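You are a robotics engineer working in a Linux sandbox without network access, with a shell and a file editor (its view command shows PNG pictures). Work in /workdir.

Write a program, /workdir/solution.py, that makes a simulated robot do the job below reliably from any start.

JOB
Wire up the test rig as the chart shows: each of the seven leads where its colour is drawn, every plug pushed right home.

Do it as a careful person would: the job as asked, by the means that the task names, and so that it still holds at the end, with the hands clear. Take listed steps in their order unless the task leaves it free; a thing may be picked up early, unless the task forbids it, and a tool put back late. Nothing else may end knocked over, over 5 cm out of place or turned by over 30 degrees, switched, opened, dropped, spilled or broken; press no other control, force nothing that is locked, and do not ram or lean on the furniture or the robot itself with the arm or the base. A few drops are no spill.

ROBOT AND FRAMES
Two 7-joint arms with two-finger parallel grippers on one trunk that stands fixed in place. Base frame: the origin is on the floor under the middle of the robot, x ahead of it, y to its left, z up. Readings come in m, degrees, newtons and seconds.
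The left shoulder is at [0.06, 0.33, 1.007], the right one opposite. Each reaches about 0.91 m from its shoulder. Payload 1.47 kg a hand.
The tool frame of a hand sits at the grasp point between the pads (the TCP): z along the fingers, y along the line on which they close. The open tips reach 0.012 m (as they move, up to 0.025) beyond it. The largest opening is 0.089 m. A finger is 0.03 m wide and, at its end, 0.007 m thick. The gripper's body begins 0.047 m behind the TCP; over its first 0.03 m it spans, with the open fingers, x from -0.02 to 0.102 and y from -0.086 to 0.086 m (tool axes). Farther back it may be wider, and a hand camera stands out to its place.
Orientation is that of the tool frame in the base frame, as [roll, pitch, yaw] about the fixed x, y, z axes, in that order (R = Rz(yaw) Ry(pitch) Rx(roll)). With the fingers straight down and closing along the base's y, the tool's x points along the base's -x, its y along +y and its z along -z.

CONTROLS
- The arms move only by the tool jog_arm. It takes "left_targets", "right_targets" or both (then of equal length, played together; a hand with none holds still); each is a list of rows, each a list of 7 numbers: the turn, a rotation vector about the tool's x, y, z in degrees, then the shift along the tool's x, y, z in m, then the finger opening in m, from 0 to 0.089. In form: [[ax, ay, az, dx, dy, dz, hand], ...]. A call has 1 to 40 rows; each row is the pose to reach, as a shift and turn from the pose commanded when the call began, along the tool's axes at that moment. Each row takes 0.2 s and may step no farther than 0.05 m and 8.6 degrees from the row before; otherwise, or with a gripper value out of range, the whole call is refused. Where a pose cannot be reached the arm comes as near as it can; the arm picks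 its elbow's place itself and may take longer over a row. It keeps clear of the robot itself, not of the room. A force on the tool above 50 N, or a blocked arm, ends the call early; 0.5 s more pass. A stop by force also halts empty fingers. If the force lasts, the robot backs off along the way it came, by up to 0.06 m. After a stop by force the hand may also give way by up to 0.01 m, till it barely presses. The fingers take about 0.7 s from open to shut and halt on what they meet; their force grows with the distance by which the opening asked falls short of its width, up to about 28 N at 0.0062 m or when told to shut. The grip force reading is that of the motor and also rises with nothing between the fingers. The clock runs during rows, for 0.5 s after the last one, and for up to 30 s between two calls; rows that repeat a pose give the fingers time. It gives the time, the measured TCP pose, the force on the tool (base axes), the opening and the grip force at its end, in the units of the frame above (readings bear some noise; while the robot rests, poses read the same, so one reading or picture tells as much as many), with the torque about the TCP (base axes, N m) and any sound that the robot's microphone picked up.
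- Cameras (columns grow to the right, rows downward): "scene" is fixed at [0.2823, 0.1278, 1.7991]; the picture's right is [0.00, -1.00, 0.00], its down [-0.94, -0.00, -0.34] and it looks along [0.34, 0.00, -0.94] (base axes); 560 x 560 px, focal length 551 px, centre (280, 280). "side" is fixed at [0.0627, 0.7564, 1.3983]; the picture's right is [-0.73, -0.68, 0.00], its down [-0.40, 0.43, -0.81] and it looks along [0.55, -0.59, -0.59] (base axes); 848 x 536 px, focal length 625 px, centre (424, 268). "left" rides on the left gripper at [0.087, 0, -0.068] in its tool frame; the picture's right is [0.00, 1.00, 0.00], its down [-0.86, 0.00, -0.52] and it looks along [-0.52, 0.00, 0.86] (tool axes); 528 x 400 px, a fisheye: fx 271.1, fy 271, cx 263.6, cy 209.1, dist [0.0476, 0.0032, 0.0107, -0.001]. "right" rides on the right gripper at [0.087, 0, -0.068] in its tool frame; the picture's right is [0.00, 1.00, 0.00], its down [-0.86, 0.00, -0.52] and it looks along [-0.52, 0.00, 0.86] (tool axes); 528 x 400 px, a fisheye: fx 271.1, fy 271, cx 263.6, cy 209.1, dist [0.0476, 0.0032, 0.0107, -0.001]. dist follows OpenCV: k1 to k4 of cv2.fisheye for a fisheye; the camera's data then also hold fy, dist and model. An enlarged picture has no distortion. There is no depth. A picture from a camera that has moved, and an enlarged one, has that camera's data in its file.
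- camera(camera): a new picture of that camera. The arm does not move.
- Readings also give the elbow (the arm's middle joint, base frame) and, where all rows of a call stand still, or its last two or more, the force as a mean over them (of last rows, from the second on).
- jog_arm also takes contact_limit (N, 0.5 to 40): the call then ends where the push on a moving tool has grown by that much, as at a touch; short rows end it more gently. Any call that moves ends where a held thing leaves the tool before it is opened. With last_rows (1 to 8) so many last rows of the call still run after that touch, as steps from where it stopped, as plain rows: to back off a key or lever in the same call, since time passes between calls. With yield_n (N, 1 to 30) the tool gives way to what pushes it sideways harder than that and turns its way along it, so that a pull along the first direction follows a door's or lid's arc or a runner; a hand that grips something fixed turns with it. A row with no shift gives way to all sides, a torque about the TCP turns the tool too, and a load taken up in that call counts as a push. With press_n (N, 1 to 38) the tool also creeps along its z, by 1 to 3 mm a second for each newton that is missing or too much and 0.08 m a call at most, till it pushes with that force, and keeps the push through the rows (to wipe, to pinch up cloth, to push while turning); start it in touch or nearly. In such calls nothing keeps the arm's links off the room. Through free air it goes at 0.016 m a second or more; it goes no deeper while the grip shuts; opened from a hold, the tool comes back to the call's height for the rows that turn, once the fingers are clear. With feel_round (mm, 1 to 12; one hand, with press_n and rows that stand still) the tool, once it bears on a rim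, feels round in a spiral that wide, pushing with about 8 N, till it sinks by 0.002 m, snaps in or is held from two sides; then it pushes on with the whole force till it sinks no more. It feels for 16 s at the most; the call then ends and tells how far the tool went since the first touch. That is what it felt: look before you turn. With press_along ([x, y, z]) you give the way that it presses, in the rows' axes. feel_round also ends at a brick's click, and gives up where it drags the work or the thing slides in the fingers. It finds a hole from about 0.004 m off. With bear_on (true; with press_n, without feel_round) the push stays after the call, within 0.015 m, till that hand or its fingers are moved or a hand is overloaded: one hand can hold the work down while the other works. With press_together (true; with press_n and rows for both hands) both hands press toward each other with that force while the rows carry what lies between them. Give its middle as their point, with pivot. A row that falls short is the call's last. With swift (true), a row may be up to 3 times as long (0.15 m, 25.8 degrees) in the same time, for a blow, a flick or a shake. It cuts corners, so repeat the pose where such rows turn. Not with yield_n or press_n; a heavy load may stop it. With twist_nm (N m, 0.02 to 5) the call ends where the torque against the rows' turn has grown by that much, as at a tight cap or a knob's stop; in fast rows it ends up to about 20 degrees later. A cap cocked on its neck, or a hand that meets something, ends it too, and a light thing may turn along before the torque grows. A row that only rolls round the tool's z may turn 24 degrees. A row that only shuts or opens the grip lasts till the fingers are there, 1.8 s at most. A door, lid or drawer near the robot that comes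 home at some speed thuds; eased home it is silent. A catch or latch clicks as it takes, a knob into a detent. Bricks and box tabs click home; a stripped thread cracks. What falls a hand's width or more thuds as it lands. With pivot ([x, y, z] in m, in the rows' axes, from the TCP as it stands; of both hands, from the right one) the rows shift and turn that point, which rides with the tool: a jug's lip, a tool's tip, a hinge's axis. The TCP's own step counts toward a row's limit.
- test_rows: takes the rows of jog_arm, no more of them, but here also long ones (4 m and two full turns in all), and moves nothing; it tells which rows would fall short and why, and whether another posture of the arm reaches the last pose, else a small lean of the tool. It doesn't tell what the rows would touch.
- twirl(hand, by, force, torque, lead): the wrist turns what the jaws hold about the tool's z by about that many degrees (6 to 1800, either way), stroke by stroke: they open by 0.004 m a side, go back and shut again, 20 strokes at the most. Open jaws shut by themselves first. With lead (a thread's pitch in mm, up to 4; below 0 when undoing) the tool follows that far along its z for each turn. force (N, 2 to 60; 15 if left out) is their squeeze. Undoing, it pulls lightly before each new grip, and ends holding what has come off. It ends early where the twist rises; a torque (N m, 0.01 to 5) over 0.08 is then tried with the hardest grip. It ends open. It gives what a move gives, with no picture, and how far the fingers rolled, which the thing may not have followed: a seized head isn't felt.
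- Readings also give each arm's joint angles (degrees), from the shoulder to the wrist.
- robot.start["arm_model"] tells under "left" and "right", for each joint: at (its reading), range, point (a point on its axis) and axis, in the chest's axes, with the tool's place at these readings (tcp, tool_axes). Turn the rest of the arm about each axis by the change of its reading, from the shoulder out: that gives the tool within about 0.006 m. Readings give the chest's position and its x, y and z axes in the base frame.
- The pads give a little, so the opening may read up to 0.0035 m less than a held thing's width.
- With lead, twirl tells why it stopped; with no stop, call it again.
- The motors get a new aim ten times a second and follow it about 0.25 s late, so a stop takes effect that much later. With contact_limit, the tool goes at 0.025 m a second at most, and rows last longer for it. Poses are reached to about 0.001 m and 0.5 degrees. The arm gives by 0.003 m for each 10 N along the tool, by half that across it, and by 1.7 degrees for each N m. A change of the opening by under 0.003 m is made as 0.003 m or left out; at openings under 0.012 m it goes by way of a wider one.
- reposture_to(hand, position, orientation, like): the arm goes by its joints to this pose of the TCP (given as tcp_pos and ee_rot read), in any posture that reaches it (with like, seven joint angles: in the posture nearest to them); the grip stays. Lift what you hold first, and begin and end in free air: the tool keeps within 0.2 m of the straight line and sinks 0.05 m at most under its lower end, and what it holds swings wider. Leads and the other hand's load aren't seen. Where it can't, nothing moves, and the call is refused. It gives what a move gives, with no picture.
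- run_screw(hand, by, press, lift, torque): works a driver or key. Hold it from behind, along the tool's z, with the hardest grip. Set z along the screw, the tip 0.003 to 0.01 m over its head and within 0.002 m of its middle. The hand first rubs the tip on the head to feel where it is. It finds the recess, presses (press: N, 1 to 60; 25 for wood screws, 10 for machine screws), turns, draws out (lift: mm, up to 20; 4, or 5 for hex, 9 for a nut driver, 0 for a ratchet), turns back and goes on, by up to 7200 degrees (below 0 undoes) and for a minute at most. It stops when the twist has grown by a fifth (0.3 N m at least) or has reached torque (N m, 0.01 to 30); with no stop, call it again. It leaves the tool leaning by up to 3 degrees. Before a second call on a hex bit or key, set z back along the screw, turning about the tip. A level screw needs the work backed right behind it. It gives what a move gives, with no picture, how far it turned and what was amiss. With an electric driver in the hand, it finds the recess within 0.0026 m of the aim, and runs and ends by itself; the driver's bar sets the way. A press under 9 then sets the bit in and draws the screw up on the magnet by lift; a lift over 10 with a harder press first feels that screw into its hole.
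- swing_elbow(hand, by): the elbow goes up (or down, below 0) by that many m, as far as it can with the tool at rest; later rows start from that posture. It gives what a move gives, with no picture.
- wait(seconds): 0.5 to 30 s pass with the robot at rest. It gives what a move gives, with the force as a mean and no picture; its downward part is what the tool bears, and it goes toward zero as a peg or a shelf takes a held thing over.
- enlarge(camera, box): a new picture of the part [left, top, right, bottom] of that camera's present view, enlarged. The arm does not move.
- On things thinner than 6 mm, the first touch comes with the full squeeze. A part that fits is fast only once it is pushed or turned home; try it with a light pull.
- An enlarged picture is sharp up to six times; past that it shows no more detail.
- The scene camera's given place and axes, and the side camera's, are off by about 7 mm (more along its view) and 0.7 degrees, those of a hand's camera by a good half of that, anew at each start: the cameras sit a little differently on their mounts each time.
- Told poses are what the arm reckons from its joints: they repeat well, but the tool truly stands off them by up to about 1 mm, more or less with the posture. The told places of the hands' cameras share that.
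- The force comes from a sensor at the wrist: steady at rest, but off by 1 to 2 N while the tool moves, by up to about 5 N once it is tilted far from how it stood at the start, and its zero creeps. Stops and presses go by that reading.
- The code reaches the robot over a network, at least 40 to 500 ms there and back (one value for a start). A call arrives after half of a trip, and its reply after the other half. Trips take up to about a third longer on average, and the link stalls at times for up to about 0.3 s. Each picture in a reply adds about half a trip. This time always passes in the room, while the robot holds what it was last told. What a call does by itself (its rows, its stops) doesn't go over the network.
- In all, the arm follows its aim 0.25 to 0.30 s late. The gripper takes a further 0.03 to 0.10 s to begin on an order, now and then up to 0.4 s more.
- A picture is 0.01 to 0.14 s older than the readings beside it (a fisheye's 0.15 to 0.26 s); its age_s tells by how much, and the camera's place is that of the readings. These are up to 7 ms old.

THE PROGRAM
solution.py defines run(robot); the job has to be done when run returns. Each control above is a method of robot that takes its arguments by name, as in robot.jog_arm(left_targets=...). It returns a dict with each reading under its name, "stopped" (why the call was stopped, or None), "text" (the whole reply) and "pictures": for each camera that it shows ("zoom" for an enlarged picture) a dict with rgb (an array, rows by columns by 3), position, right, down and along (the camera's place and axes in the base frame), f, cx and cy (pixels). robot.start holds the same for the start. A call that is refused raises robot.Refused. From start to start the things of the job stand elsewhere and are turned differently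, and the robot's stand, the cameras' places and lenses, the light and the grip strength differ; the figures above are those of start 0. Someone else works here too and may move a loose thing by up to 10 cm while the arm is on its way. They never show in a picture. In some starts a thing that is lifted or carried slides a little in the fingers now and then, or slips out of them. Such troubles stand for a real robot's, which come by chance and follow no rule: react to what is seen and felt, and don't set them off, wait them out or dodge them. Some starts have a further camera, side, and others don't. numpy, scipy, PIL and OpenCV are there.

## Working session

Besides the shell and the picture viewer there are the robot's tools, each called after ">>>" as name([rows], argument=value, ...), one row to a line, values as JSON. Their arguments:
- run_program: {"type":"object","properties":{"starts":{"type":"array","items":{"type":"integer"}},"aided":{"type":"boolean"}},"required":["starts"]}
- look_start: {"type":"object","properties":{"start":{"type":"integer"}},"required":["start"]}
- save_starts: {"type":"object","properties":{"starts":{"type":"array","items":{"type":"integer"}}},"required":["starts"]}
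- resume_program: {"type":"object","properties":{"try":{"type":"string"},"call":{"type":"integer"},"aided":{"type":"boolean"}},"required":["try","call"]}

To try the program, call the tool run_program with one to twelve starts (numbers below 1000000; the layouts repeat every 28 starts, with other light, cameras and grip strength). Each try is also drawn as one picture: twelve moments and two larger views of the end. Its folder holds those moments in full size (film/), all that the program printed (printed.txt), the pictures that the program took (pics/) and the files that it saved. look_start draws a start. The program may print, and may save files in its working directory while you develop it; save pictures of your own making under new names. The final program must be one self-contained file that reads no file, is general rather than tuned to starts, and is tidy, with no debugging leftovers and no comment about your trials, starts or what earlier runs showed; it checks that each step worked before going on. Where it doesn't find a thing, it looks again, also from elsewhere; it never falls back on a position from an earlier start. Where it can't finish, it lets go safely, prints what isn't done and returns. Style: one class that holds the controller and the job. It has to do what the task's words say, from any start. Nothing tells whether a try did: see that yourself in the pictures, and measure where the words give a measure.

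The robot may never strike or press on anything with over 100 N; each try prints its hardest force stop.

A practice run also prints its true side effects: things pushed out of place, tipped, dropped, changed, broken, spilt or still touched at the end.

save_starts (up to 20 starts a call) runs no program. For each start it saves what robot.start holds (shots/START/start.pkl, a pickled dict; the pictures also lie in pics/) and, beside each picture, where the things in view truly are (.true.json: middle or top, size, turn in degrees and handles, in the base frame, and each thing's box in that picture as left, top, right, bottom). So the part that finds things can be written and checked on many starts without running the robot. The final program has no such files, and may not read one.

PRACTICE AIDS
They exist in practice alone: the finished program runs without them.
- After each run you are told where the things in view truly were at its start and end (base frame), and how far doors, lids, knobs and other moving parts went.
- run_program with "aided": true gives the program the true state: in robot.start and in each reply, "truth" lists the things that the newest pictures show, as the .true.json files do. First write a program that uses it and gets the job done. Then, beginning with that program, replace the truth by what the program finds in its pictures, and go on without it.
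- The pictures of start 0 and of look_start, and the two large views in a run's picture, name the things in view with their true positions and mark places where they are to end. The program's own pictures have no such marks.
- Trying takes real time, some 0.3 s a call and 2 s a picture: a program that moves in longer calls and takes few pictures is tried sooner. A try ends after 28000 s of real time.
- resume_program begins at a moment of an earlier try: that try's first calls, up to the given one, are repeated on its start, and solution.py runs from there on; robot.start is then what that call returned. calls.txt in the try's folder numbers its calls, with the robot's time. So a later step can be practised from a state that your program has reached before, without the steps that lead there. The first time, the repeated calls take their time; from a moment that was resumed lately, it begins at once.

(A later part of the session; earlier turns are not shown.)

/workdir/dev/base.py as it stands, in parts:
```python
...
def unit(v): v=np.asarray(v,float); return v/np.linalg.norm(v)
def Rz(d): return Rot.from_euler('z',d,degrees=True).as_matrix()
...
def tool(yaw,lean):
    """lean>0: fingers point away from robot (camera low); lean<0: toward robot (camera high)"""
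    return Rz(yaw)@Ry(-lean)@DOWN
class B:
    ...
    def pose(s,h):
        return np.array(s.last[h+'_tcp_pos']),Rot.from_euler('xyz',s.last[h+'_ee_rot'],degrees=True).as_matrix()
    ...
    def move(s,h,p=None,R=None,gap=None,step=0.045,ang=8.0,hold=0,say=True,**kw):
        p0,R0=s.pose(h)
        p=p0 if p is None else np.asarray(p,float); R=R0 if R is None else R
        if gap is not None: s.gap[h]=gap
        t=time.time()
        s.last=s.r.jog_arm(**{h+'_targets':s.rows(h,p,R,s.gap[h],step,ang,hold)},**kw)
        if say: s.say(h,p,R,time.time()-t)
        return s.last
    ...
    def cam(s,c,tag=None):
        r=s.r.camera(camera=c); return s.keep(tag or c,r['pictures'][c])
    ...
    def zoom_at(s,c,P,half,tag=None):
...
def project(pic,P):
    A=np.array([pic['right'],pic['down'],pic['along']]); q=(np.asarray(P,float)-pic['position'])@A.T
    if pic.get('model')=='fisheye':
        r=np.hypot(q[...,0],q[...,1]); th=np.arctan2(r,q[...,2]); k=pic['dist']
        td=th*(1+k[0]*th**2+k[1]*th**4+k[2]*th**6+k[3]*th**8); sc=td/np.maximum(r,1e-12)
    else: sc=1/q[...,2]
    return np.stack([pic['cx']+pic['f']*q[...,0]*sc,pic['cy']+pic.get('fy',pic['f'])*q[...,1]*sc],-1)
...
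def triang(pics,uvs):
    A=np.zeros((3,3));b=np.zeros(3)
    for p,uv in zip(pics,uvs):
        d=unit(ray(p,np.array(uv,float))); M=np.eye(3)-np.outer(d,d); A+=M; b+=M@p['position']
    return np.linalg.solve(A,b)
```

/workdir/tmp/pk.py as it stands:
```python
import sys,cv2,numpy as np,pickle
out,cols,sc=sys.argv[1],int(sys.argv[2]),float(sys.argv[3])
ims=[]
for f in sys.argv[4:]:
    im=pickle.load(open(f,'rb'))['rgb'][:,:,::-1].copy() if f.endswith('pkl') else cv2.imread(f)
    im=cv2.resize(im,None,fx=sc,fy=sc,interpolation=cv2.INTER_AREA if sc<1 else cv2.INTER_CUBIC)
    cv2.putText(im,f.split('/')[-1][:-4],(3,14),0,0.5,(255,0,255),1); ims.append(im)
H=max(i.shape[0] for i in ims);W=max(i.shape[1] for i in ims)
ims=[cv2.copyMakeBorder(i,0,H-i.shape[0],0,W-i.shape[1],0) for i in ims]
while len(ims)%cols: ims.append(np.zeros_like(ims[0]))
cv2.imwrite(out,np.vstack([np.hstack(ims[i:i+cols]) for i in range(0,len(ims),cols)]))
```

View /workdir/tmp/a.png

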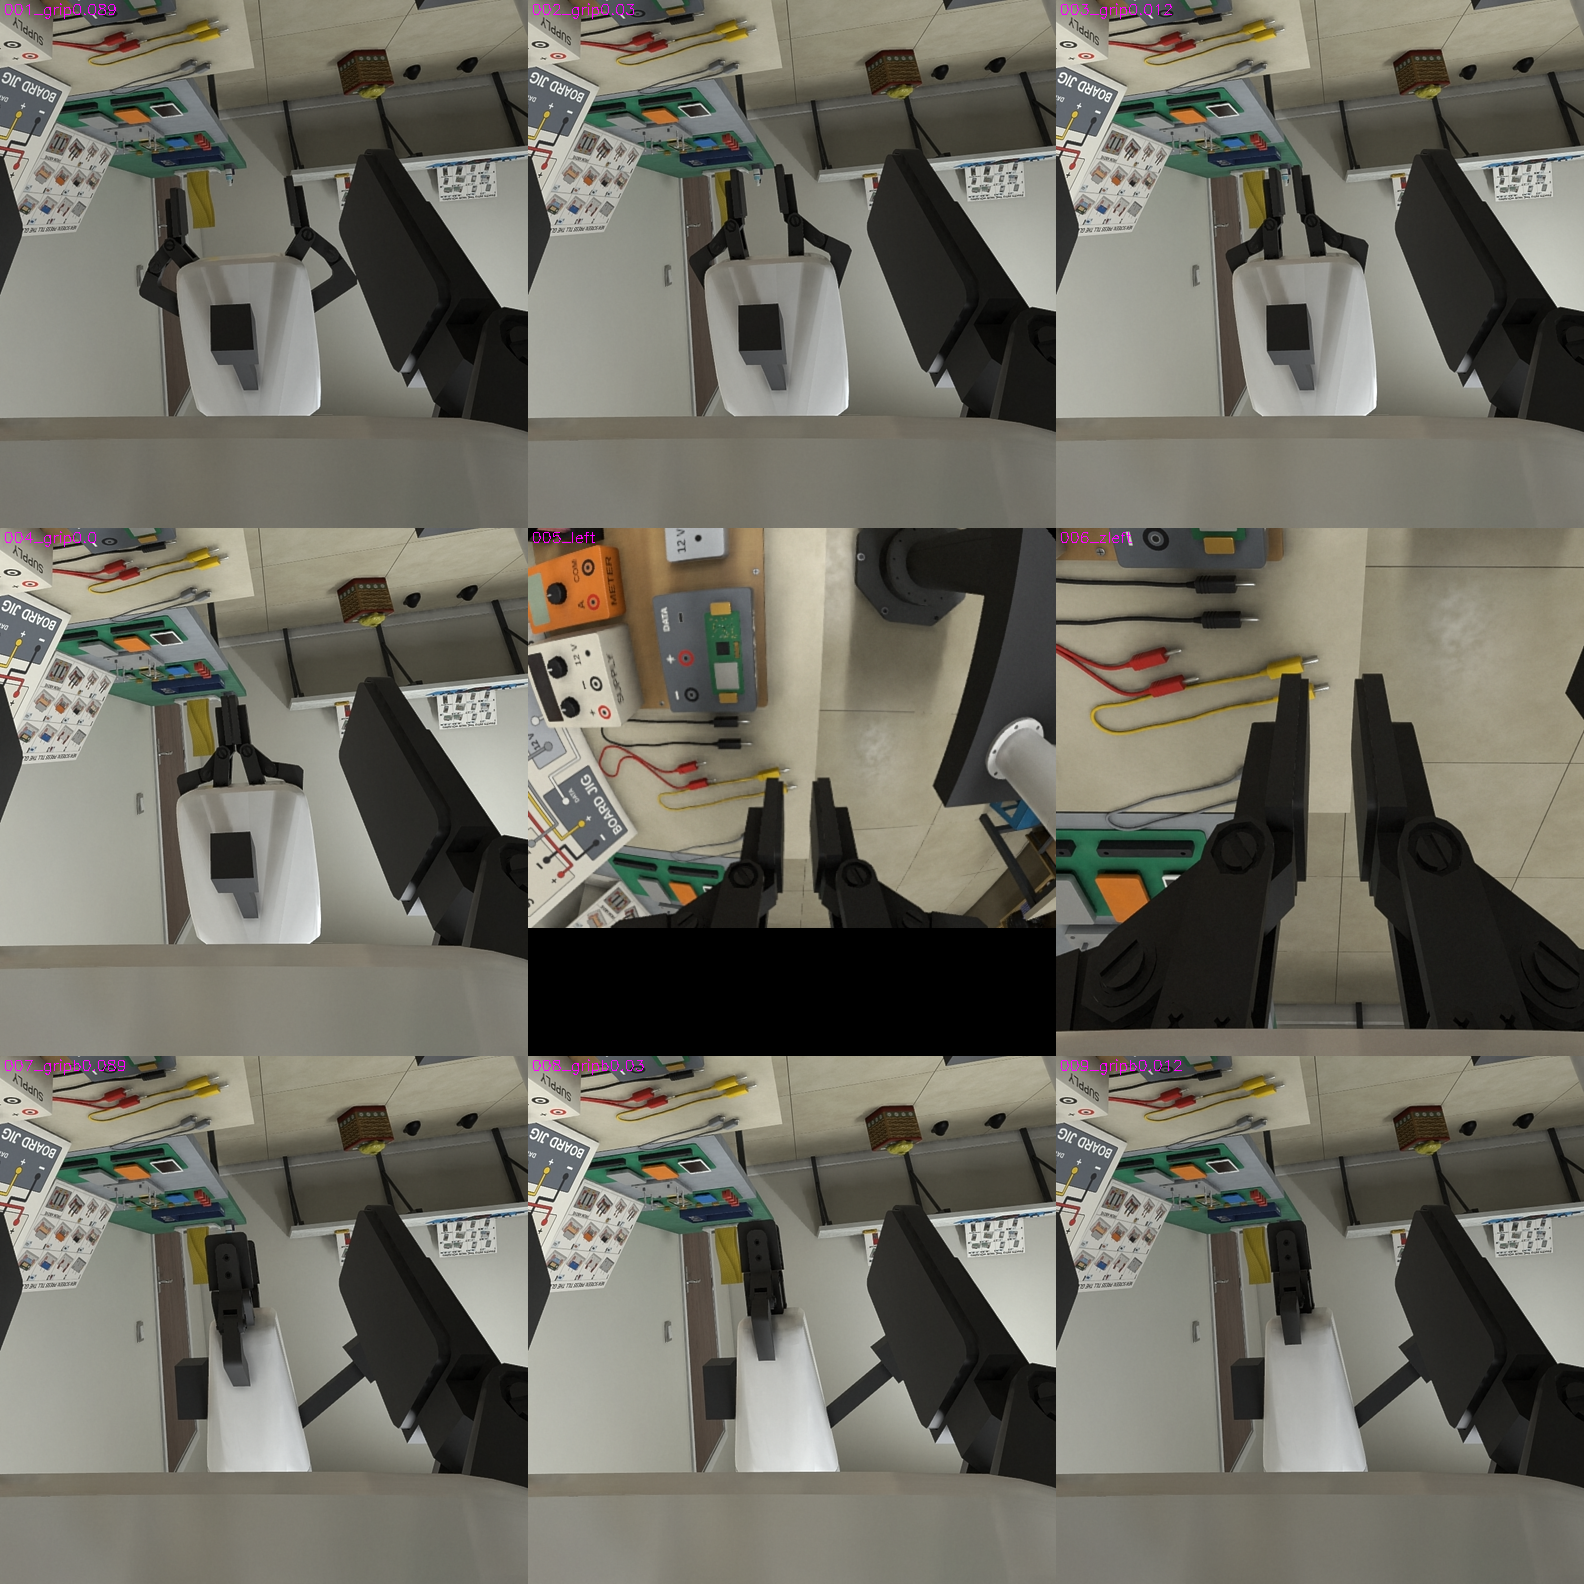

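View /workdir/tmp/b.png

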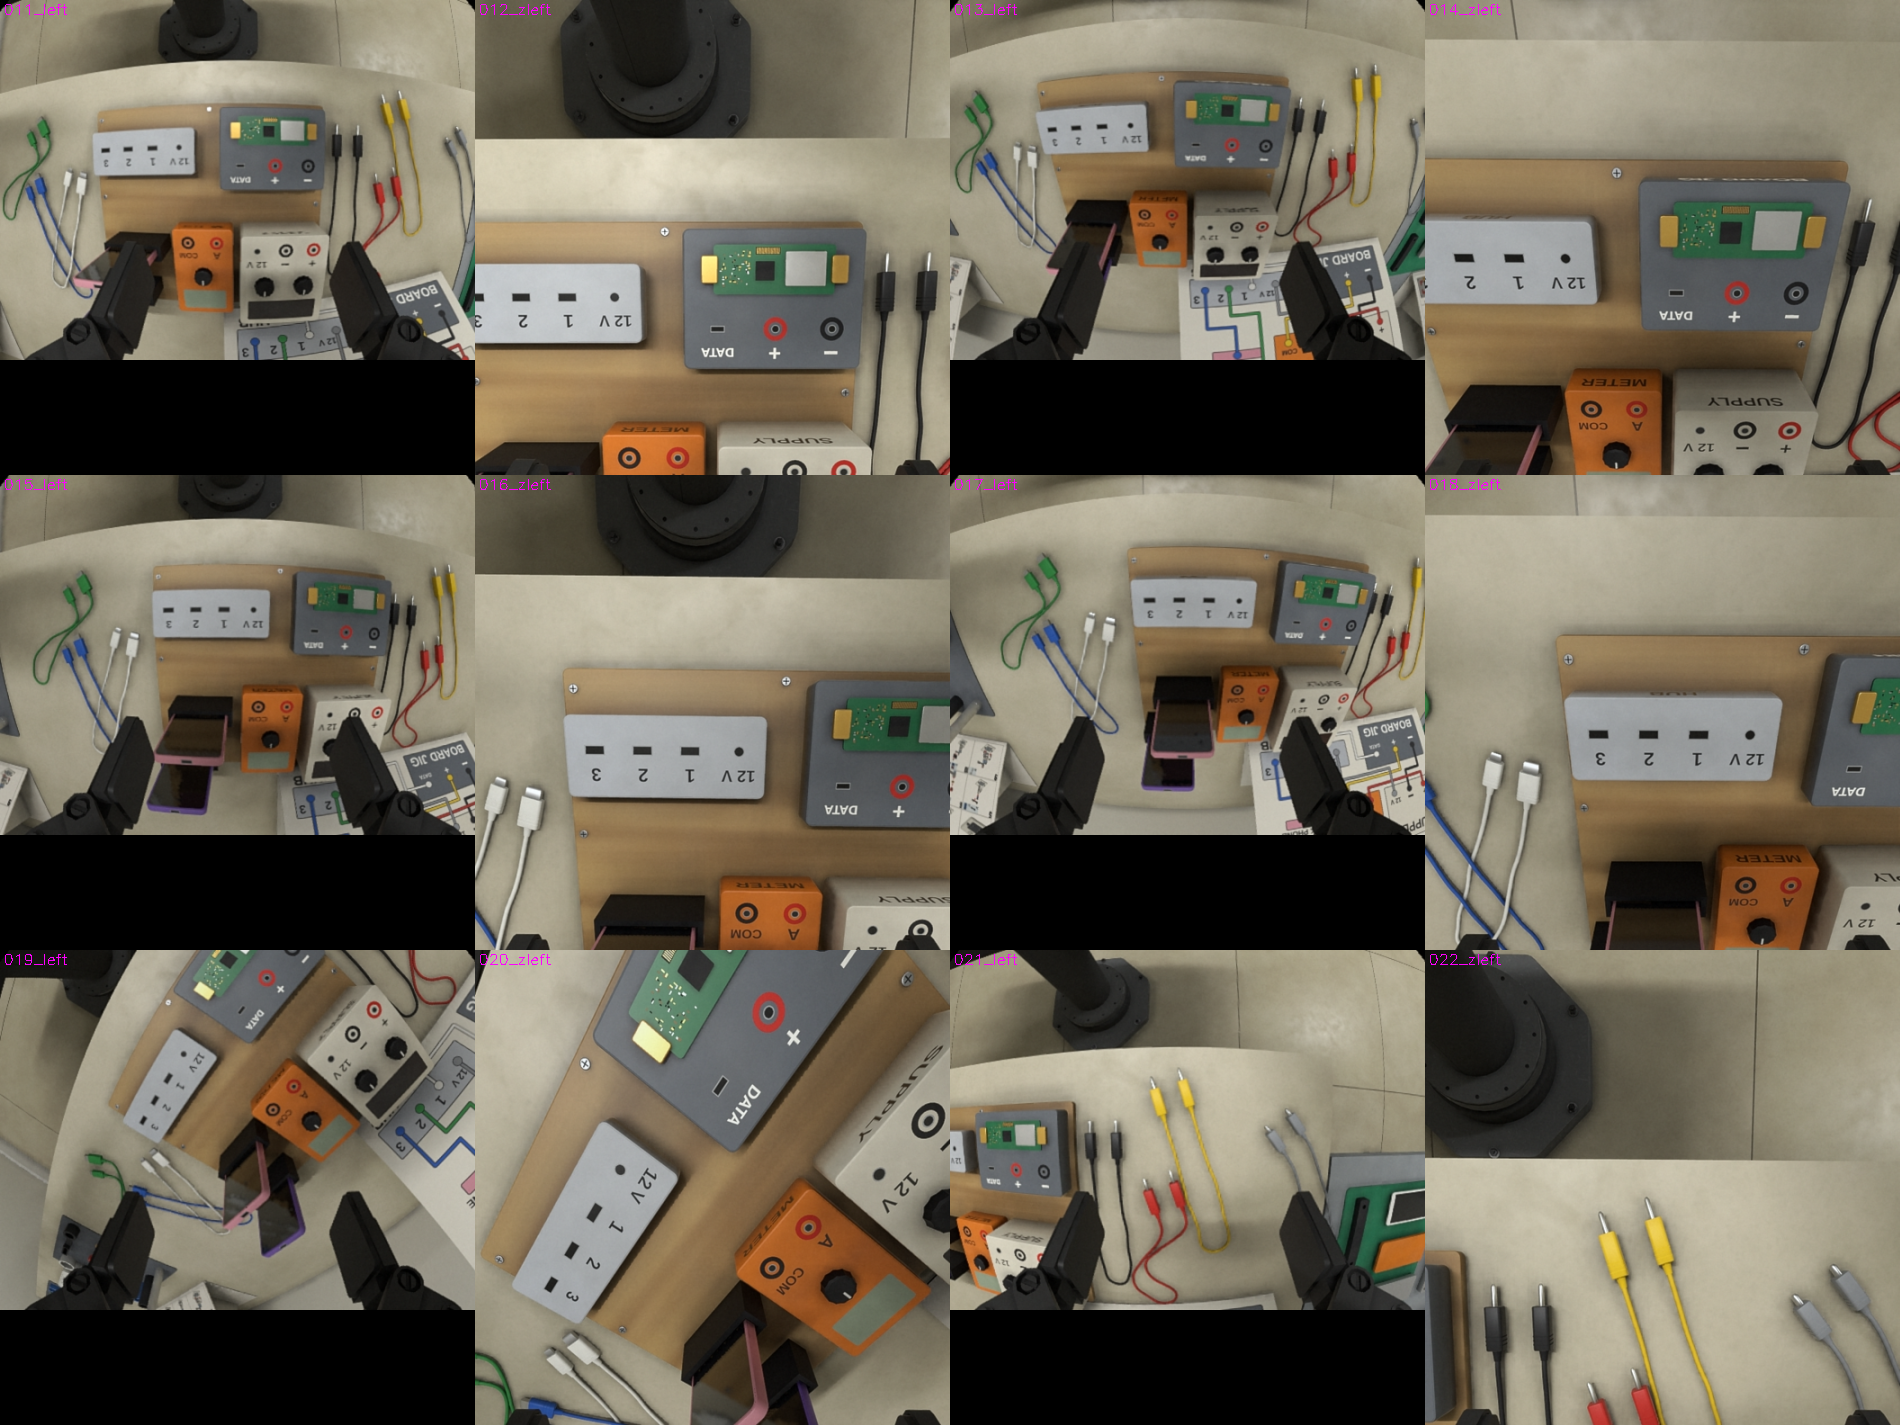

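```bash
cd /workdir; cat > tmp/tri.py <<'E'
import sys; sys.path.insert(0,'dev')
from base import *
from scipy.optimize import least_squares
import glob
R='runs/004_start0/'
P={int(f.split('/')[-1][:3]):pickle.load(open(f,'rb')) for f in glob.glob(R+'*.pkl')}
print({k:v for k,v in P[12].items() if k!='rgb'})
off={11:(0,0),12:(475,0),13:(950,0),14:(1425,0),15:(0,475),16:(475,475),17:(950,475),18:(1425,475),19:(0,950),20:(475,950),21:(950,950)}
obs={'jig-':{12:(831,328),14:(1795,293),11:(308,165),13:(1266,146),15:(374,633),21:(1044,1171)},
'jig+':{12:(775,328),14:(1736,292),16:(902,786),20:(768,1012),21:(1016,1170)},
'data':{12:(717,328),14:(1676,293),16:(843,786),18:(1853,769),20:(720,1086)},
'h12':{12:(614,297),14:(1566,258),16:(739,751),18:(1750,735),20:(620,1169)},
'h1':{12:(567,297),14:(1514,258),16:(690,751),18:(1699,735),20:(594,1212)},
'h2':{12:(521,297),14:(1464,258),16:(642,750),18:(1649,734),20:(571,1250)},
'h3':{16:(594,750),18:(1598,734),20:(551,1284),11:(105,150),13:(1052,130)},
'A':{12:(678,458),14:(1636,409),16:(795,914),18:(1790,885),20:(808,1227)},
'COM':{12:(629,458),14:(1591,409),16:(746,913),18:(1742,885),20:(772,1267)},
's+':{14:(1789,430),11:(313,249),13:(1260,227),19:(374,1009),15:(377,712)},
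's-':{14:(1745,430),11:(286,250),13:(1236,227),19:(352,1034),16:(920,930),20:(931,1120)},
's12':{14:(1700,430),11:(258,251),13:(1212,227),19:(331,1058),20:(880,1174)},
'pink':{13:(1066,272),15:(188,759),17:(1183,753)},
'purple':{15:(177,808),17:(1167,788)}}
def uv(k,p):
    u=(np.array(p,float)+0.5-off[k])/0.9
    g=P[k]['rgb'].astype(float).sum(2)
    return u
names=list(obs)
X0=np.array([triang([P[k] for k in obs[n]],[uv(k,p) for k,p in obs[n].items()]) for n in names])
def corr(pic,x):
    d=dict(pic); p,Rt=pic['left_pose']; Q=Rt@Rot.from_rotvec(x[3:6]).as_matrix()@Rt.T
    d['position']=pic['position']+Rt@x[:3]
    for a in('right','down','along'): d[a]=Q@pic[a]
    return d
def res(x):
    r=[]
    for i,n in enumerate(names):
        for k,p in obs[n].items(): r+=list(project(corr(P[k],x),x[6+3*i:9+3*i])-uv(k,p))
    return np.r_[r,x[:3]/0.004,x[3:6]/0.007]
s=least_squares(res,np.r_[np.zeros(6),X0.ravel()],loss='soft_l1')
print(s.x[:3],np.degrees(s.x[3:6]),np.std(s.fun))
for i,n in enumerate(names): print(n,X0[i],s.x[6+3*i:9+3*i])
E
python3 tmp/tri.py
```

```text
{'position': array([0.5497, 0.136 , 1.096 ]), 'right': array([ 0.0053,  1.    , -0.0031]), 'down': array([ 0.988 , -0.0047,  0.1545]), 'along': array([ 0.1545, -0.0039, -0.988 ]), 'f': 444.7, 'cx': 262.9, 'cy': 405.7, 'age_s': 0.177, 'tag': 'zleft', 'left_pose': (array([0.604 , 0.136 , 1.0011]), array([[-0.9258,  0.0081, -0.3778],
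       [ 0.0081,  1.    ,  0.0016],
       [ 0.3778, -0.0016, -0.9259]])), 'right_pose': (array([ 0.4   , -0.25  ,  1.0498]), array([[-1.    , -0.0035, -0.0018],
       [-0.0035,  1.    ,  0.0052],
       [ 0.0017,  0.0052, -1.    ]])), 'gap': {'left': 0.0888, 'right': 0.0888}}
[ 0.0001 -0.003   0.0031] [-0.0333 -0.0437 -0.1069] 0.6794244403967901
jig- [0.5691 0.227  0.7899] [0.5684 0.2242 0.7873]
jig+ [0.5696 0.1836 0.7899] [0.5683 0.1811 0.7877]
data [0.5696 0.1396 0.7905] [0.5685 0.137  0.7887]
h12 [0.5452 0.0617 0.788 ] [0.5443 0.0594 0.7861]
h1 [0.5452 0.0257 0.7884] [0.5444 0.0235 0.7864]
h2 [ 0.5449 -0.0095  0.7882] [ 0.5441 -0.0116  0.7862]
h3 [ 0.5451 -0.0451  0.7876] [ 0.5444 -0.0472  0.7851]
A [0.67   0.1083 0.7977] [0.6688 0.1061 0.7954]
COM [0.6714 0.0695 0.7949] [0.6697 0.0675 0.7937]
s+ [0.6686 0.2277 0.8261] [0.6667 0.2254 0.8245]
s- [0.6704 0.1943 0.8235] [0.6691 0.1926 0.8212]
s12 [0.6715 0.1602 0.8216] [0.6686 0.1575 0.8221]
pink [ 0.6713 -0.0039  0.9065] [ 0.6743 -0.0066  0.9005]
purple [ 0.7528 -0.0246  0.8992] [ 0.7503 -0.0263  0.8976]
```

```bash
cd /workdir; cat >> dev/base.py <<'E'
class Arm:
    def __init__(s,m,chest):
        s.q0=np.radians(m['at']); s.lim=np.radians(m['range']); s.pt=np.array(m['point'])+chest
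        s.ax=np.array([unit(a) for a in m['axis']]); s.tcp=np.array(m['tcp'])+chest
        s.R0=Rot.from_matrix(np.array(m['tool_axes']).T).as_matrix()
        s.K=np.array([[[0,-a[2],a[1]],[a[2],0,-a[0]],[-a[1],a[0],0]] for a in s.ax]); s.K2=s.K@s.K
    def fk(s,q):
        d=q-s.q0; Rs=np.eye(3)+np.sin(d)[:,None,None]*s.K+(1-np.cos(d))[:,None,None]*s.K2
        R=np.eye(3); t=np.zeros(3); pts=np.zeros((7,3)); axs=np.zeros((7,3))
        for i in range(7):
            pts[i]=R@s.pt[i]+t; axs[i]=R@s.ax[i]; R=R@Rs[i]; t=pts[i]-R@s.pt[i]
        return R@s.tcp+t,R@s.R0,pts,axs
    def ik(s,p,R,q,margin=np.radians(4),it=80):
        q=np.array(q,float); lo=s.lim[:,0]+margin; hi=s.lim[:,1]-margin
        for _ in range(it):
            p1,R1,pts,axs=s.fk(q)
            e=np.r_[p-p1,0.3*Rot.from_matrix(R@R1.T).as_rotvec()]
            if e@e<1e-8: return q,True
            J=np.vstack([np.cross(axs,p1-pts).T,0.3*axs.T])
            for _ in range(2):
                dq=J.T@np.linalg.solve(J@J.T+1e-4*np.eye(6),e)
                st=((q<=lo+1e-9)&(dq<0))|((q>=hi-1e-9)&(dq>0))
                if not st.any(): break
                J[:,st]=0
            q=np.clip(q+dq*min(1,0.4/max(1e-9,np.abs(dq).max())),lo,hi)
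        return q,False
E
cat > tmp/ikt.py <<'E'
import sys; sys.path.insert(0,'dev')
from base import *
st=pickle.load(open('shots/0/start.pkl','rb'))
A={h:Arm(st['arm_model'][h],np.array(st['chest position'])) for h in('left','right')}
q=np.radians([-48.5, 85.4, 115.4, 74.8, -75.6, 137.0, -142.9]); print(A['left'].fk(q)[:2])
q=np.radians([25.4, 53.3, -28.5, 32.7, 27.0, 118.8, -168.7]); print(A['left'].fk(q)[:2])
for h in A: print(h,A[h].fk(np.zeros(7)))
rng=np.random.default_rng(0)
def sols(h,p,R,n=12):
    out=[]
    for i in range(n):
        q0=np.radians([rng.uniform(-90,90),rng.uniform(-60,60),rng.uniform(-60,60),rng.uniform(40,120),rng.uniform(-60,60),rng.uniform(40,140),rng.choice([-140,140,0])])
        q,ok=A[h].ik(np.array(p),R,q0)
        if ok: out.append(q)
    return out
for lean in(-60,-50,-45):
  for yaw in(0,45,-45,90,-90):
    s=''
    for y in(0.15,0.3,0.45,0.6):
        xm=None
        for x in np.arange(0.72,0.3,-0.03):
            if sols('left',[x,y,0.775],tool(yaw,lean),5): xm=x;break
        s+=f' y{y}:{xm if xm is None else round(xm,2)}'
    print(lean,yaw,s)
for q in sols('left',[0.48,0.39,0.775],tool(0,-60),20): print(np.degrees(q).round(),A['left'].fk(q)[2][3])
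for q in sols('left',[0.65,0.19,0.86],tool(0,30),20): print(np.degrees(q).round(),A['left'].fk(q)[2][3])
E
time python3 tmp/ikt.py
```

```text
(array([0.5501, 0.3985, 0.9495]), array([[-0.906 , -0.0044, -0.4232],
       [-0.0028,  1.    , -0.0046],
       [ 0.4232, -0.003 , -0.906 ]]))
(array([0.6042, 0.1362, 1.0012]), array([[-0.9261,  0.0068, -0.3772],
       [ 0.0067,  1.    ,  0.0016],
       [ 0.3772, -0.001 , -0.9261]]))
left (array([-0.0408,  0.3301,  1.8892]), array([[-1.    ,  0.0001,  0.    ],
       [-0.0001, -1.    , -0.    ],
       [ 0.    , -0.    ,  1.    ]]), array([[ 0.0601,  0.3301,  1.0069],
       [ 0.0601,  0.3301,  1.0069],
       [ 0.0601,  0.3301,  1.2999],
       [ 0.1126,  0.3301,  1.2999],
       [ 0.0351,  0.3302,  1.6424],
       [ 0.0351,  0.3302,  1.6424],
       [-0.0408,  0.3301,  1.7394]]), array([[ 0.    ,  0.    , -1.    ],
       [-0.0001,  1.    ,  0.    ],
       [-0.0001, -0.0001, -1.    ],
       [-0.0001,  1.    ,  0.    ],
       [-0.    ,  0.0001, -1.    ],
       [-0.    ,  1.    ,  0.    ],
       [-0.    ,  0.    , -1.    ]]))
right (array([-0.0409, -0.3298,  1.8892]), array([[-1.    , -0.0001,  0.0001],
       [ 0.0001, -1.    ,  0.0001],
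       [ 0.0001,  0.0001,  1.    ]]), array([[ 0.0601, -0.3299,  1.0069],
       [ 0.0601, -0.3299,  1.0069],
       [ 0.0601, -0.3299,  1.2999],
       [ 0.1126, -0.3299,  1.2999],
       [ 0.0352, -0.3299,  1.6424],
       [ 0.0352, -0.3299,  1.6424],
       [-0.0409, -0.3299,  1.7394]]), array([[ 0.    ,  0.    ,  1.    ],
       [ 0.    ,  1.    ,  0.    ],
       [ 0.    , -0.0001,  1.    ],
       [ 0.    ,  1.    ,  0.    ],
       [ 0.0001, -0.    ,  1.    ],
       [ 0.0001,  1.    , -0.0001],
       [ 0.0001,  0.0001,  1.    ]]))
-60 0  y0.15:0.51 y0.3:0.51 y0.45:0.51 y0.6:0.48
-60 45  y0.15:0.6 y0.3:0.57 y0.45:0.54 y0.6:0.45
-60 -45  y0.15:0.51 y0.3:0.54 y0.45:0.6 y0.6:0.6
-60 90  y0.15:0.72 y0.3:0.72 y0.45:0.66 y0.6:0.57
-60 -90  y0.15:0.63 y0.3:0.72 y0.45:0.72 y0.6:0.72
-50 0  y0.15:0.54 y0.3:0.54 y0.45:0.54 y0.6:0.51
-50 45  y0.15:0.63 y0.3:0.6 y0.45:0.57 y0.6:0.48
-50 -45  y0.15:0.54 y0.3:0.6 y0.45:0.63 y0.6:0.6
-50 90  y0.15:0.72 y0.3:0.72 y0.45:0.69 y0.6:0.6
-50 -90  y0.15:0.66 y0.3:0.72 y0.45:0.72 y0.6:0.72
-45 0  y0.15:0.54 y0.3:0.57 y0.45:0.57 y0.6:0.51
-45 45  y0.15:0.63 y0.3:0.63 y0.45:0.6 y0.6:0.51
-45 -45  y0.15:0.57 y0.3:0.6 y0.45:0.63 y0.6:0.63
-45 90  y0.15:0.72 y0.3:0.72 y0.45:0.69 y0.6:0.6
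-45 -90  y0.15:0.66 y0.3:0.72 y0.45:0.72 y0.6:0.72
[  2.  60. -11.  68.   2. 112. 170.] [0.3398 0.3312 1.1086]
[ 143.  -78. -119.   64.  -44.  127. -156.] [0.3214 0.4679 1.0434]
[  5.  61. -16.  68.   5. 112. 168.] [0.3405 0.3209 1.1063]
[ 139.  -91.  -97.   62.  -60.  138. -148.] [0.3162 0.4811 0.9932]
[ 152.  -67. -140.   66.  -29.  119. -166.] [0.3279 0.4357 1.0823]
[ 25.  75. -55.  66.  30. 120. 149.] [0.3414 0.2453 1.0543]
[-153.  -77.  121.   66.   33.  121.  147.] [0.341  0.2399 1.0458]
[ 14.  65. -32.  68.  15. 114. 160.] [0.3419 0.2869 1.0925]
[ -30.   69.   43.   66.  -31.  120. -165.] [0.3269 0.4418 1.0772]
[ 140.  -86. -106.   63.  -53.  133. -151.] [0.3181 0.4784 1.0148]
[ 139.  -97.  -88.   61.  -68.  143. -145.] [0.315  0.4796 0.9713]
[  1.  60. -10.  68.   1. 112. 171.] [0.3397 0.3337 1.1089]
[  1.  60. -10.  68.   1. 112. 171.] [0.3396 0.3343 1.109 ]
[  7.  61. -20.  68.   7. 113. 166.] [0.341  0.3119 1.1036]
[ -23.   64.   29.   67.  -22.  116. -171.] [0.331  0.4161 1.0953]
[ 151.  -68. -138.   66.  -30.  120. -165.] [0.3272 0.4402 1.0786]
[  6.  61. -18.  68.   6. 112. 167.] [0.3407 0.3173 1.1053]
[ -25.   65.   33.   67.  -25.  117. -169.] [0.3299 0.4236 1.0909]
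[  1.  60. -10.  68.   1. 112. 171.] [0.3397 0.3338 1.1089]
[  1.  60. -10.  68.   1. 112. 171.] [0.3396 0.3343 1.109 ]
[  21.   20.   -9.  121.  -23.   10. -145.] [0.204  0.2832 1.2632]
[ 140.  -37. -121.  115.  -77.   34. -112.] [0.239  0.4229 1.226 ]
[ 62.  31. -47. 119.  43.  14. 166.] [0.1775 0.1886 1.241 ]
[ 58.  28. -42. 120.  35.  12. 171.] [0.1814 0.2019 1.2465]
[  45.   24.  -30.  122.   11.    9. -171.] [0.1911 0.237  1.2574]
[ 61.  30. -45. 120.  41.  13. 167.] [0.1788 0.1928 1.2428]
[-120.  -29.  136.  120.   39.   13.  169.] [0.1798 0.1962 1.2443]
[  45.   24.  -30.  122.   11.    9. -171.] [0.1911 0.237  1.2574]
[ 58.  28. -43. 120.  36.  12. 171.] [0.1812 0.2012 1.2463]
[ 132. -110.  -72.  118. -127.   99. -124.] [0.2845 0.5069 0.9234]
[ 58.  28. -42. 120.  35.  12. 171.] [0.1814 0.2018 1.2465]
[ 58.  28. -42. 120.  35.  12. 171.] [0.1814 0.2018 1.2465]
[  11.   20.    1.  120.  -33.   11. -137.] [0.2088 0.3005 1.263 ]
[ 138.  -38. -119.  115.  -78.   35. -111.] [0.2405 0.429  1.222 ]
[ -99. -112.   73.  117.  117.   88.  153.] [0.1535 0.0634 0.9134]
[  19.   20.   -7.  121.  -25.   10. -143.] [0.2051 0.287  1.2633]
[ 127.  -82.  -87.  116. -109.   76. -114.] [0.2762 0.5299 1.0511]
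[ 58.  28. -43. 120.  36.  12. 171.] [0.1811 0.201  1.2462]
[-95. -78.  91. 115.  97.  58. 146.] [0.1361 0.0481 1.0643]
[-120.  -29.  136.  120.   39.   13.  169.] [0.1798 0.1963 1.2443]
real	0m15.149s
user	0m15.207s
sys	0m0.056s
```

```bash
cd /workdir; cat > dev/e2.py <<'E'
def truth(b,name):
    return [t for t in b.last['truth'] if t['name']==name]
def run(robot):
    b=B(robot); h='left'
    t=truth(b,'yellow plug')[0]
    phi=t['yaw']-90; p=Rz(phi)@[1,0,0]; c=np.array(t['centre'])
    lean=-57; R=tool(phi+180,lean)
    C1=c-p*0.018; C1[2]=0.75
    tcp=C1-R@[-0.015,0,0.025]
    b.move(h,tcp+[0,0,0.2],tool(phi+180,-20),0.026)
    b.move(h,tcp+[0,0,0.06],R)
    b.move(h,tcp+[0,0,0.008],R)
    b.move(h,tcp+[0,0,0.008],R)
    b.zoom_at(h,c,60,'prepick')
    b.move(h,tcp+[0,0,-0.004],R,step=0.001,contact_limit=2.0)
    z=b.pose(h)[0][2]; print('touch',z-tcp[2])
    b.zoom_at('side',c,45,'side')
    b.move(h,b.pose(h)[0]+[0,0,0.001],R)
    b.move(h,gap=0.0)
    b.zoom_at(h,c,60,'picked')
    b.move(h,b.pose(h)[0]+[0,0,0.10],R)
    tipt=R.T@(c+p*0.024-tcp); print('tip in tool',tipt)
    b.zoom_at(h,b.pose(h)[0]+R@tipt,60,'lifted')
    b.cam('side'); print(truth(b,'yellow plug'))
    S=np.array([0.5683,0.1811,0.7875]); R2=tool(0,90+lean)
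    b.move(h,S+[0,0,0.06]-R2@tipt,R2,step=0.02,ang=5)
    b.move(h,S+[0,0,0.006]-R2@tipt,R2,step=0.02)
    b.move(h,S+[0,0,0.006]-R2@tipt,R2,step=0.02)
    print(truth(b,'yellow plug'))
    b.cam(h); b.zoom_at(h,S+[0,0,0.01],60,'hover'); b.cam('side'); b.zoom_at('side',S+[0,0,0.02],45,'side')
    b.move(h,S+[0,0,-0.02]-R2@tipt,R2,step=0.001,contact_limit=4.0)
    print('tip z',(b.pose(h)[0]+R2@tipt-S))
    b.zoom_at(h,S+[0,0,0.01],60,'touch'); b.zoom_at('side',S+[0,0,0.02],45,'side')
    print(truth(b,'yellow plug'))
E
cat dev/base.py dev/e2.py > solution.py
```

```text
(no output)
```

>>> run_program(starts=[0], aided=true)

```text
start 0: the program ran to its end; ended at 31 s after 23 calls; force stops 0; side effects: tr yellow lead a is still touched; picture: runs/005_start0/film.png
truly, at the start (base frame, m): black lead middle [0.658, 0.296, 0.753]; black plug middle [0.53, 0.311, 0.756], turned -89.0 degrees; black plug middle [0.531, 0.277, 0.756], turned -89.0 degrees; red lead middle [0.707, 0.357, 0.753]; red plug middle [0.59, 0.383, 0.756], turned -72.0 degrees; red plug middle [0.601, 0.351, 0.756], turned -72.0 degrees; yellow lead middle [0.596, 0.415, 0.753]; yellow plug middle [0.468, 0.393, 0.756], turned -73.0 degrees; yellow plug middle [0.478, 0.36, 0.756], turned -73.0 degrees; grey lead middle [0.625, 0.576, 0.753]; grey plug middle [0.506, 0.529, 0.756], turned -51.0 degrees; grey plug middle [0.527, 0.503, 0.756], turned -51.0 degrees; white lead middle [0.702, -0.17, 0.754]; white plug middle [0.592, -0.111, 0.754], turned -106.0 degrees; white plug middle [0.582, -0.139, 0.754], turned -111.0 degrees; blue lead middle [0.716, -0.179, 0.754]
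truly, at the end (base frame, m): black lead middle [0.658, 0.296, 0.753]; black plug middle [0.53, 0.311, 0.756], turned -89.0 degrees; black plug middle [0.531, 0.277, 0.756], turned -89.0 degrees; red lead middle [0.707, 0.357, 0.753]; red plug middle [0.59, 0.383, 0.756], turned -72.0 degrees; red plug middle [0.601, 0.351, 0.756], turned -72.0 degrees; yellow lead middle [0.61, 0.262, 0.798]; yellow plug middle [0.569, 0.182, 0.811], turned -90.0 degrees; yellow plug middle [0.476, 0.349, 0.756], turned -76.0 degrees; grey lead middle [0.625, 0.576, 0.753]; grey plug middle [0.506, 0.529, 0.756], turned -51.0 degrees; grey plug middle [0.527, 0.503, 0.756], turned -51.0 degrees; white lead middle [0.702, -0.17, 0.754]; white plug middle [0.592, -0.111, 0.754], turned -106.0 degrees; white plug middle [0.582, -0.139, 0.754], turned -111.0 degrees; blue lead middle [0.716, -0.179, 0.754]
 gap=0.0256 g=0.0 q=[-17.9, 60.9, 10.0, 64.1, -1.6, 112.1, -171.3] stop=None real=1.0
t=14.8 left p=[0.4972 0.4024 0.7768] err [0.  0.3 0. ] 0.3 F=[-0.4, -0.7, 0.6] T=[0.04, -0.04, -0.08] gap=0.012 g=27.5 q=[-17.8, 60.9, 9.9, 64.1, -1.7, 112.1, -171.1] stop=None real=2.1
t=16.7 left p=[0.4967 0.4025 0.8763] err [-0.5  0.1 -0.5] 0.2 F=[-0.2, -0.7, -0.5] T=[0.02, 0.01, -0.07] gap=0.012 g=27.9 q=[-18.7, 52.3, 11.5, 62.9, -0.8, 121.9, -169.9] stop=None real=3.5
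tip in tool [0.0129 0.     0.057 ]
[{'name': 'yellow plug', 'centre': [0.467, 0.394, 0.855], 'size': [0.012, 0.012, 0.048], 'yaw': -74.0, 'tilt': 90, 'foot_top_z': [0.849, 0.861]}, {'name': 'yellow plug', 'centre': [0.478, 0.36, 0.756], 'size': [0.012, 0.012, 0.048], 'yaw': -72.0, 'tilt': 90, 'foot_top_z': [0.75, 0.762]}]
t=22.2 left p=[0.5491 0.1813 0.9028] err [0.996  0.2    0.5028] 0.6 F=[0.2, 0.5, 0.1] T=[-0.03, 0.05, -0.02] gap=0.012 g=27.4 q=[-11.3, -0.1, 26.0, 140.2, -45.9, 10.9, -121.8] stop=None real=12.6
t=23.7 left p=[0.5476 0.1808 0.8489] err [-0.504  -0.3     0.6028] 0.3 F=[0.2, 0.2, 0.3] T=[0.0, 0.05, 0.01] gap=0.012 g=27.7 q=[-9.2, 9.2, 21.9, 136.5, -75.8, 10.0, -95.9] stop=None real=2.9
t=24.8 left p=[0.5485 0.1817 0.848 ] err [ 0.396   0.6    -0.2972] 0.3 F=[0.0, 0.6, 0.2] T=[-0.05, 0.01, -0.03] gap=0.012 g=28.0 q=[-8.9, 9.5, 21.4, 136.2, -78.1, 9.9, -93.8] stop=None real=3.1
[{'name': 'yellow plug', 'centre': [0.569, 0.183, 0.817], 'size': [0.012, 0.012, 0.048], 'yaw': -90.0, 'tilt': 1, 'foot_top_z': [0.793, 0.842]}, {'name': 'yellow plug', 'centre': [0.476, 0.349, 0.756], 'size': [0.012, 0.012, 0.048], 'yaw': -57.0, 'tilt': 90, 'foot_top_z': [0.75, 0.762]}]
t=29.4 left p=[0.5485 0.1809 0.8416] err [ 0.396  -0.2    19.3028] 0.4 F=[-0.2, 0.9, 0.7] T=[-0.07, -0.02, -0.04] gap=0.012 g=27.9 q=[-8.4, 10.7, 20.9, 135.6, -81.5, 10.1, -90.7] stop=stopped in row 10 (left hand): the force on the tool changed by as much as was asked; the commanded pose now lies on the row's line, as far along as the tool got real=5.3
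   > stopped in row 10 (left hand): the force on the tool changed by as much as was asked; the commanded pose now lies on the row's line, as far along as the tool got
tip z [ 0.0004 -0.0002 -0.0007]
[{'name': 'yellow plug', 'centre': [0.569, 0.182, 0.811], 'size': [0.012, 0.012, 0.048], 'yaw': -90.0, 'tilt': 1, 'foot_top_z': [0.787, 0.835]}, {'name': 'yellow plug', 'centre': [0.476, 0.349, 0.756], 'size': [0.012, 0.012, 0.048], 'yaw': -76.0, 'tilt': 90, 'foot_top_z': [0.75, 0.762]}]
```

```bash
cd /workdir; R=$(ls -d runs/* | tail -1); echo $R; cut -c1-330 $R/printed.txt; python3 tmp/pk.py tmp/a.png 4 0.8 $R/*.pkl
```

```text
runs/005_start0
t=3.0 left p=[0.4979 0.4018 0.9753] err [ 0.4485 -0.2042 -0.896 ] 0.1 F=[0.1, -0.4, -0.3] T=[0.04, 0.02, -0.02] gap=0.0256 g=0.0 q=[-2.1, 11.5, -9.4, 99.8, 3.8, 89.0, -175.4] stop=None real=3.4
t=5.7 left p=[0.4982 0.4026 0.8386] err [0.7485 0.5958 2.404 ] 0.2 F=[0.0, -0.4, 0.1] T=[0.01, -0.01, -0.04] gap=0.0256 g=0.0 q=[-15.4, 55.1, 5.7, 63.6, 1.6, 118.0, -172.8] stop=None real=2.8
t=7.7 left p=[0.4968 0.4017 0.7835] err [-0.6515 -0.3042 -0.696 ] 0.2 F=[-0.1, -0.7, 0.0] T=[0.03, -0.01, -0.07] gap=0.0256 g=0.0 q=[-17.8, 60.1, 9.9, 64.5, -1.4, 112.5, -171.2] stop=None real=2.7
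t=8.7 left p=[0.4982 0.4017 0.7836] err [ 0.7485 -0.3042 -0.596 ] 0.2 F=[-0.2, -0.7, -0.2] T=[0.02, 0.0, -0.06] gap=0.0256 g=0.0 q=[-17.8, 60.4, 9.9, 63.9, -1.4, 112.7, -171.2] stop=None real=1.1
t=12.1 left p=[0.4972 0.4024 0.7759] err [-0.2515  0.3958  3.704 ] 0.5 F=[-0.2, -0.7, 0.7] T=[0.03, -0.04, -0.07] gap=0.0256 g=0.1 q=[-17.9, 61.7, 9.9, 63.2, -1.3, 112.7, -170.9] stop=stopped in row 10 (left hand): the force on the tool changed by as much as was asked; the commanded pose now lies on the row's line, as far along 
   > stopped in row 10 (left hand): the force on the tool changed by as much as was asked; the commanded pose now lies on the row's line, as far along as the tool got
touch -0.00029603439455705427
t=13.6 left p=[0.4972 0.4021 0.7768] err [ 0.  -0.3 -0.1] 0.2 F=[-0.3, -0.7, 0.1] T=[0.04, -0.05, -0.06] gap=0.0256 g=0.0 q=[-17.9, 60.9, 10.0, 64.1, -1.6, 112.1, -171.3] stop=None real=1.0
t=14.8 left p=[0.4972 0.4024 0.7768] err [0.  0.3 0. ] 0.3 F=[-0.4, -0.7, 0.6] T=[0.04, -0.04, -0.08] gap=0.012 g=27.5 q=[-17.8, 60.9, 9.9, 64.1, -1.7, 112.1, -171.1] stop=None real=2.1
t=16.7 left p=[0.4967 0.4025 0.8763] err [-0.5  0.1 -0.5] 0.2 F=[-0.2, -0.7, -0.5] T=[0.02, 0.01, -0.07] gap=0.012 g=27.9 q=[-18.7, 52.3, 11.5, 62.9, -0.8, 121.9, -169.9] stop=None real=3.5
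tip in tool [0.0129 0.     0.057 ]
[{'name': 'yellow plug', 'centre': [0.467, 0.394, 0.855], 'size': [0.012, 0.012, 0.048], 'yaw': -74.0, 'tilt': 90, 'foot_top_z': [0.849, 0.861]}, {'name': 'yellow plug', 'centre': [0.478, 0.36, 0.756], 'size': [0.012, 0.012, 0.048], 'yaw': -72.0, 'tilt': 90, 'foot_top_z': [0.75, 0.762]}]
t=22.2 left p=[0.5491 0.1813 0.9028] err [0.996  0.2    0.5028] 0.6 F=[0.2, 0.5, 0.1] T=[-0.03, 0.05, -0.02] gap=0.012 g=27.4 q=[-11.3, -0.1, 26.0, 140.2, -45.9, 10.9, -121.8] stop=None real=12.6
t=23.7 left p=[0.5476 0.1808 0.8489] err [-0.504  -0.3     0.6028] 0.3 F=[0.2, 0.2, 0.3] T=[0.0, 0.05, 0.01] gap=0.012 g=27.7 q=[-9.2, 9.2, 21.9, 136.5, -75.8, 10.0, -95.9] stop=None real=2.9
t=24.8 left p=[0.5485 0.1817 0.848 ] err [ 0.396   0.6    -0.2972] 0.3 F=[0.0, 0.6, 0.2] T=[-0.05, 0.01, -0.03] gap=0.012 g=28.0 q=[-8.9, 9.5, 21.4, 136.2, -78.1, 9.9, -93.8] stop=None real=3.1
[{'name': 'yellow plug', 'centre': [0.569, 0.183, 0.817], 'size': [0.012, 0.012, 0.048], 'yaw': -90.0, 'tilt': 1, 'foot_top_z': [0.793, 0.842]}, {'name': 'yellow plug', 'centre': [0.476, 0.349, 0.756], 'size': [0.012, 0.012, 0.048], 'yaw': -57.0, 'tilt': 90, 'foot_top_z': [0.75, 0.762]}]
t=29.4 left p=[0.5485 0.1809 0.8416] err [ 0.396  -0.2    19.3028] 0.4 F=[-0.2, 0.9, 0.7] T=[-0.07, -0.02, -0.04] gap=0.012 g=27.9 q=[-8.4, 10.7, 20.9, 135.6, -81.5, 10.1, -90.7] stop=stopped in row 10 (left hand): the force on the tool changed by as much as was asked; the commanded pose now lies on the row's line, as far along 
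   > stopped in row 10 (left hand): the force on the tool changed by as much as was asked; the commanded pose now lies on the row's line, as far along as the tool got
tip z [ 0.0004 -0.0002 -0.0007]
[{'name': 'yellow plug', 'centre': [0.569, 0.182, 0.811], 'size': [0.012, 0.012, 0.048], 'yaw': -90.0, 'tilt': 1, 'foot_top_z': [0.787, 0.835]}, {'name': 'yellow plug', 'centre': [0.476, 0.349, 0.756], 'size': [0.012, 0.012, 0.048], 'yaw': -76.0, 'tilt': 90, 'foot_top_z': [0.75, 0.762]}]
```

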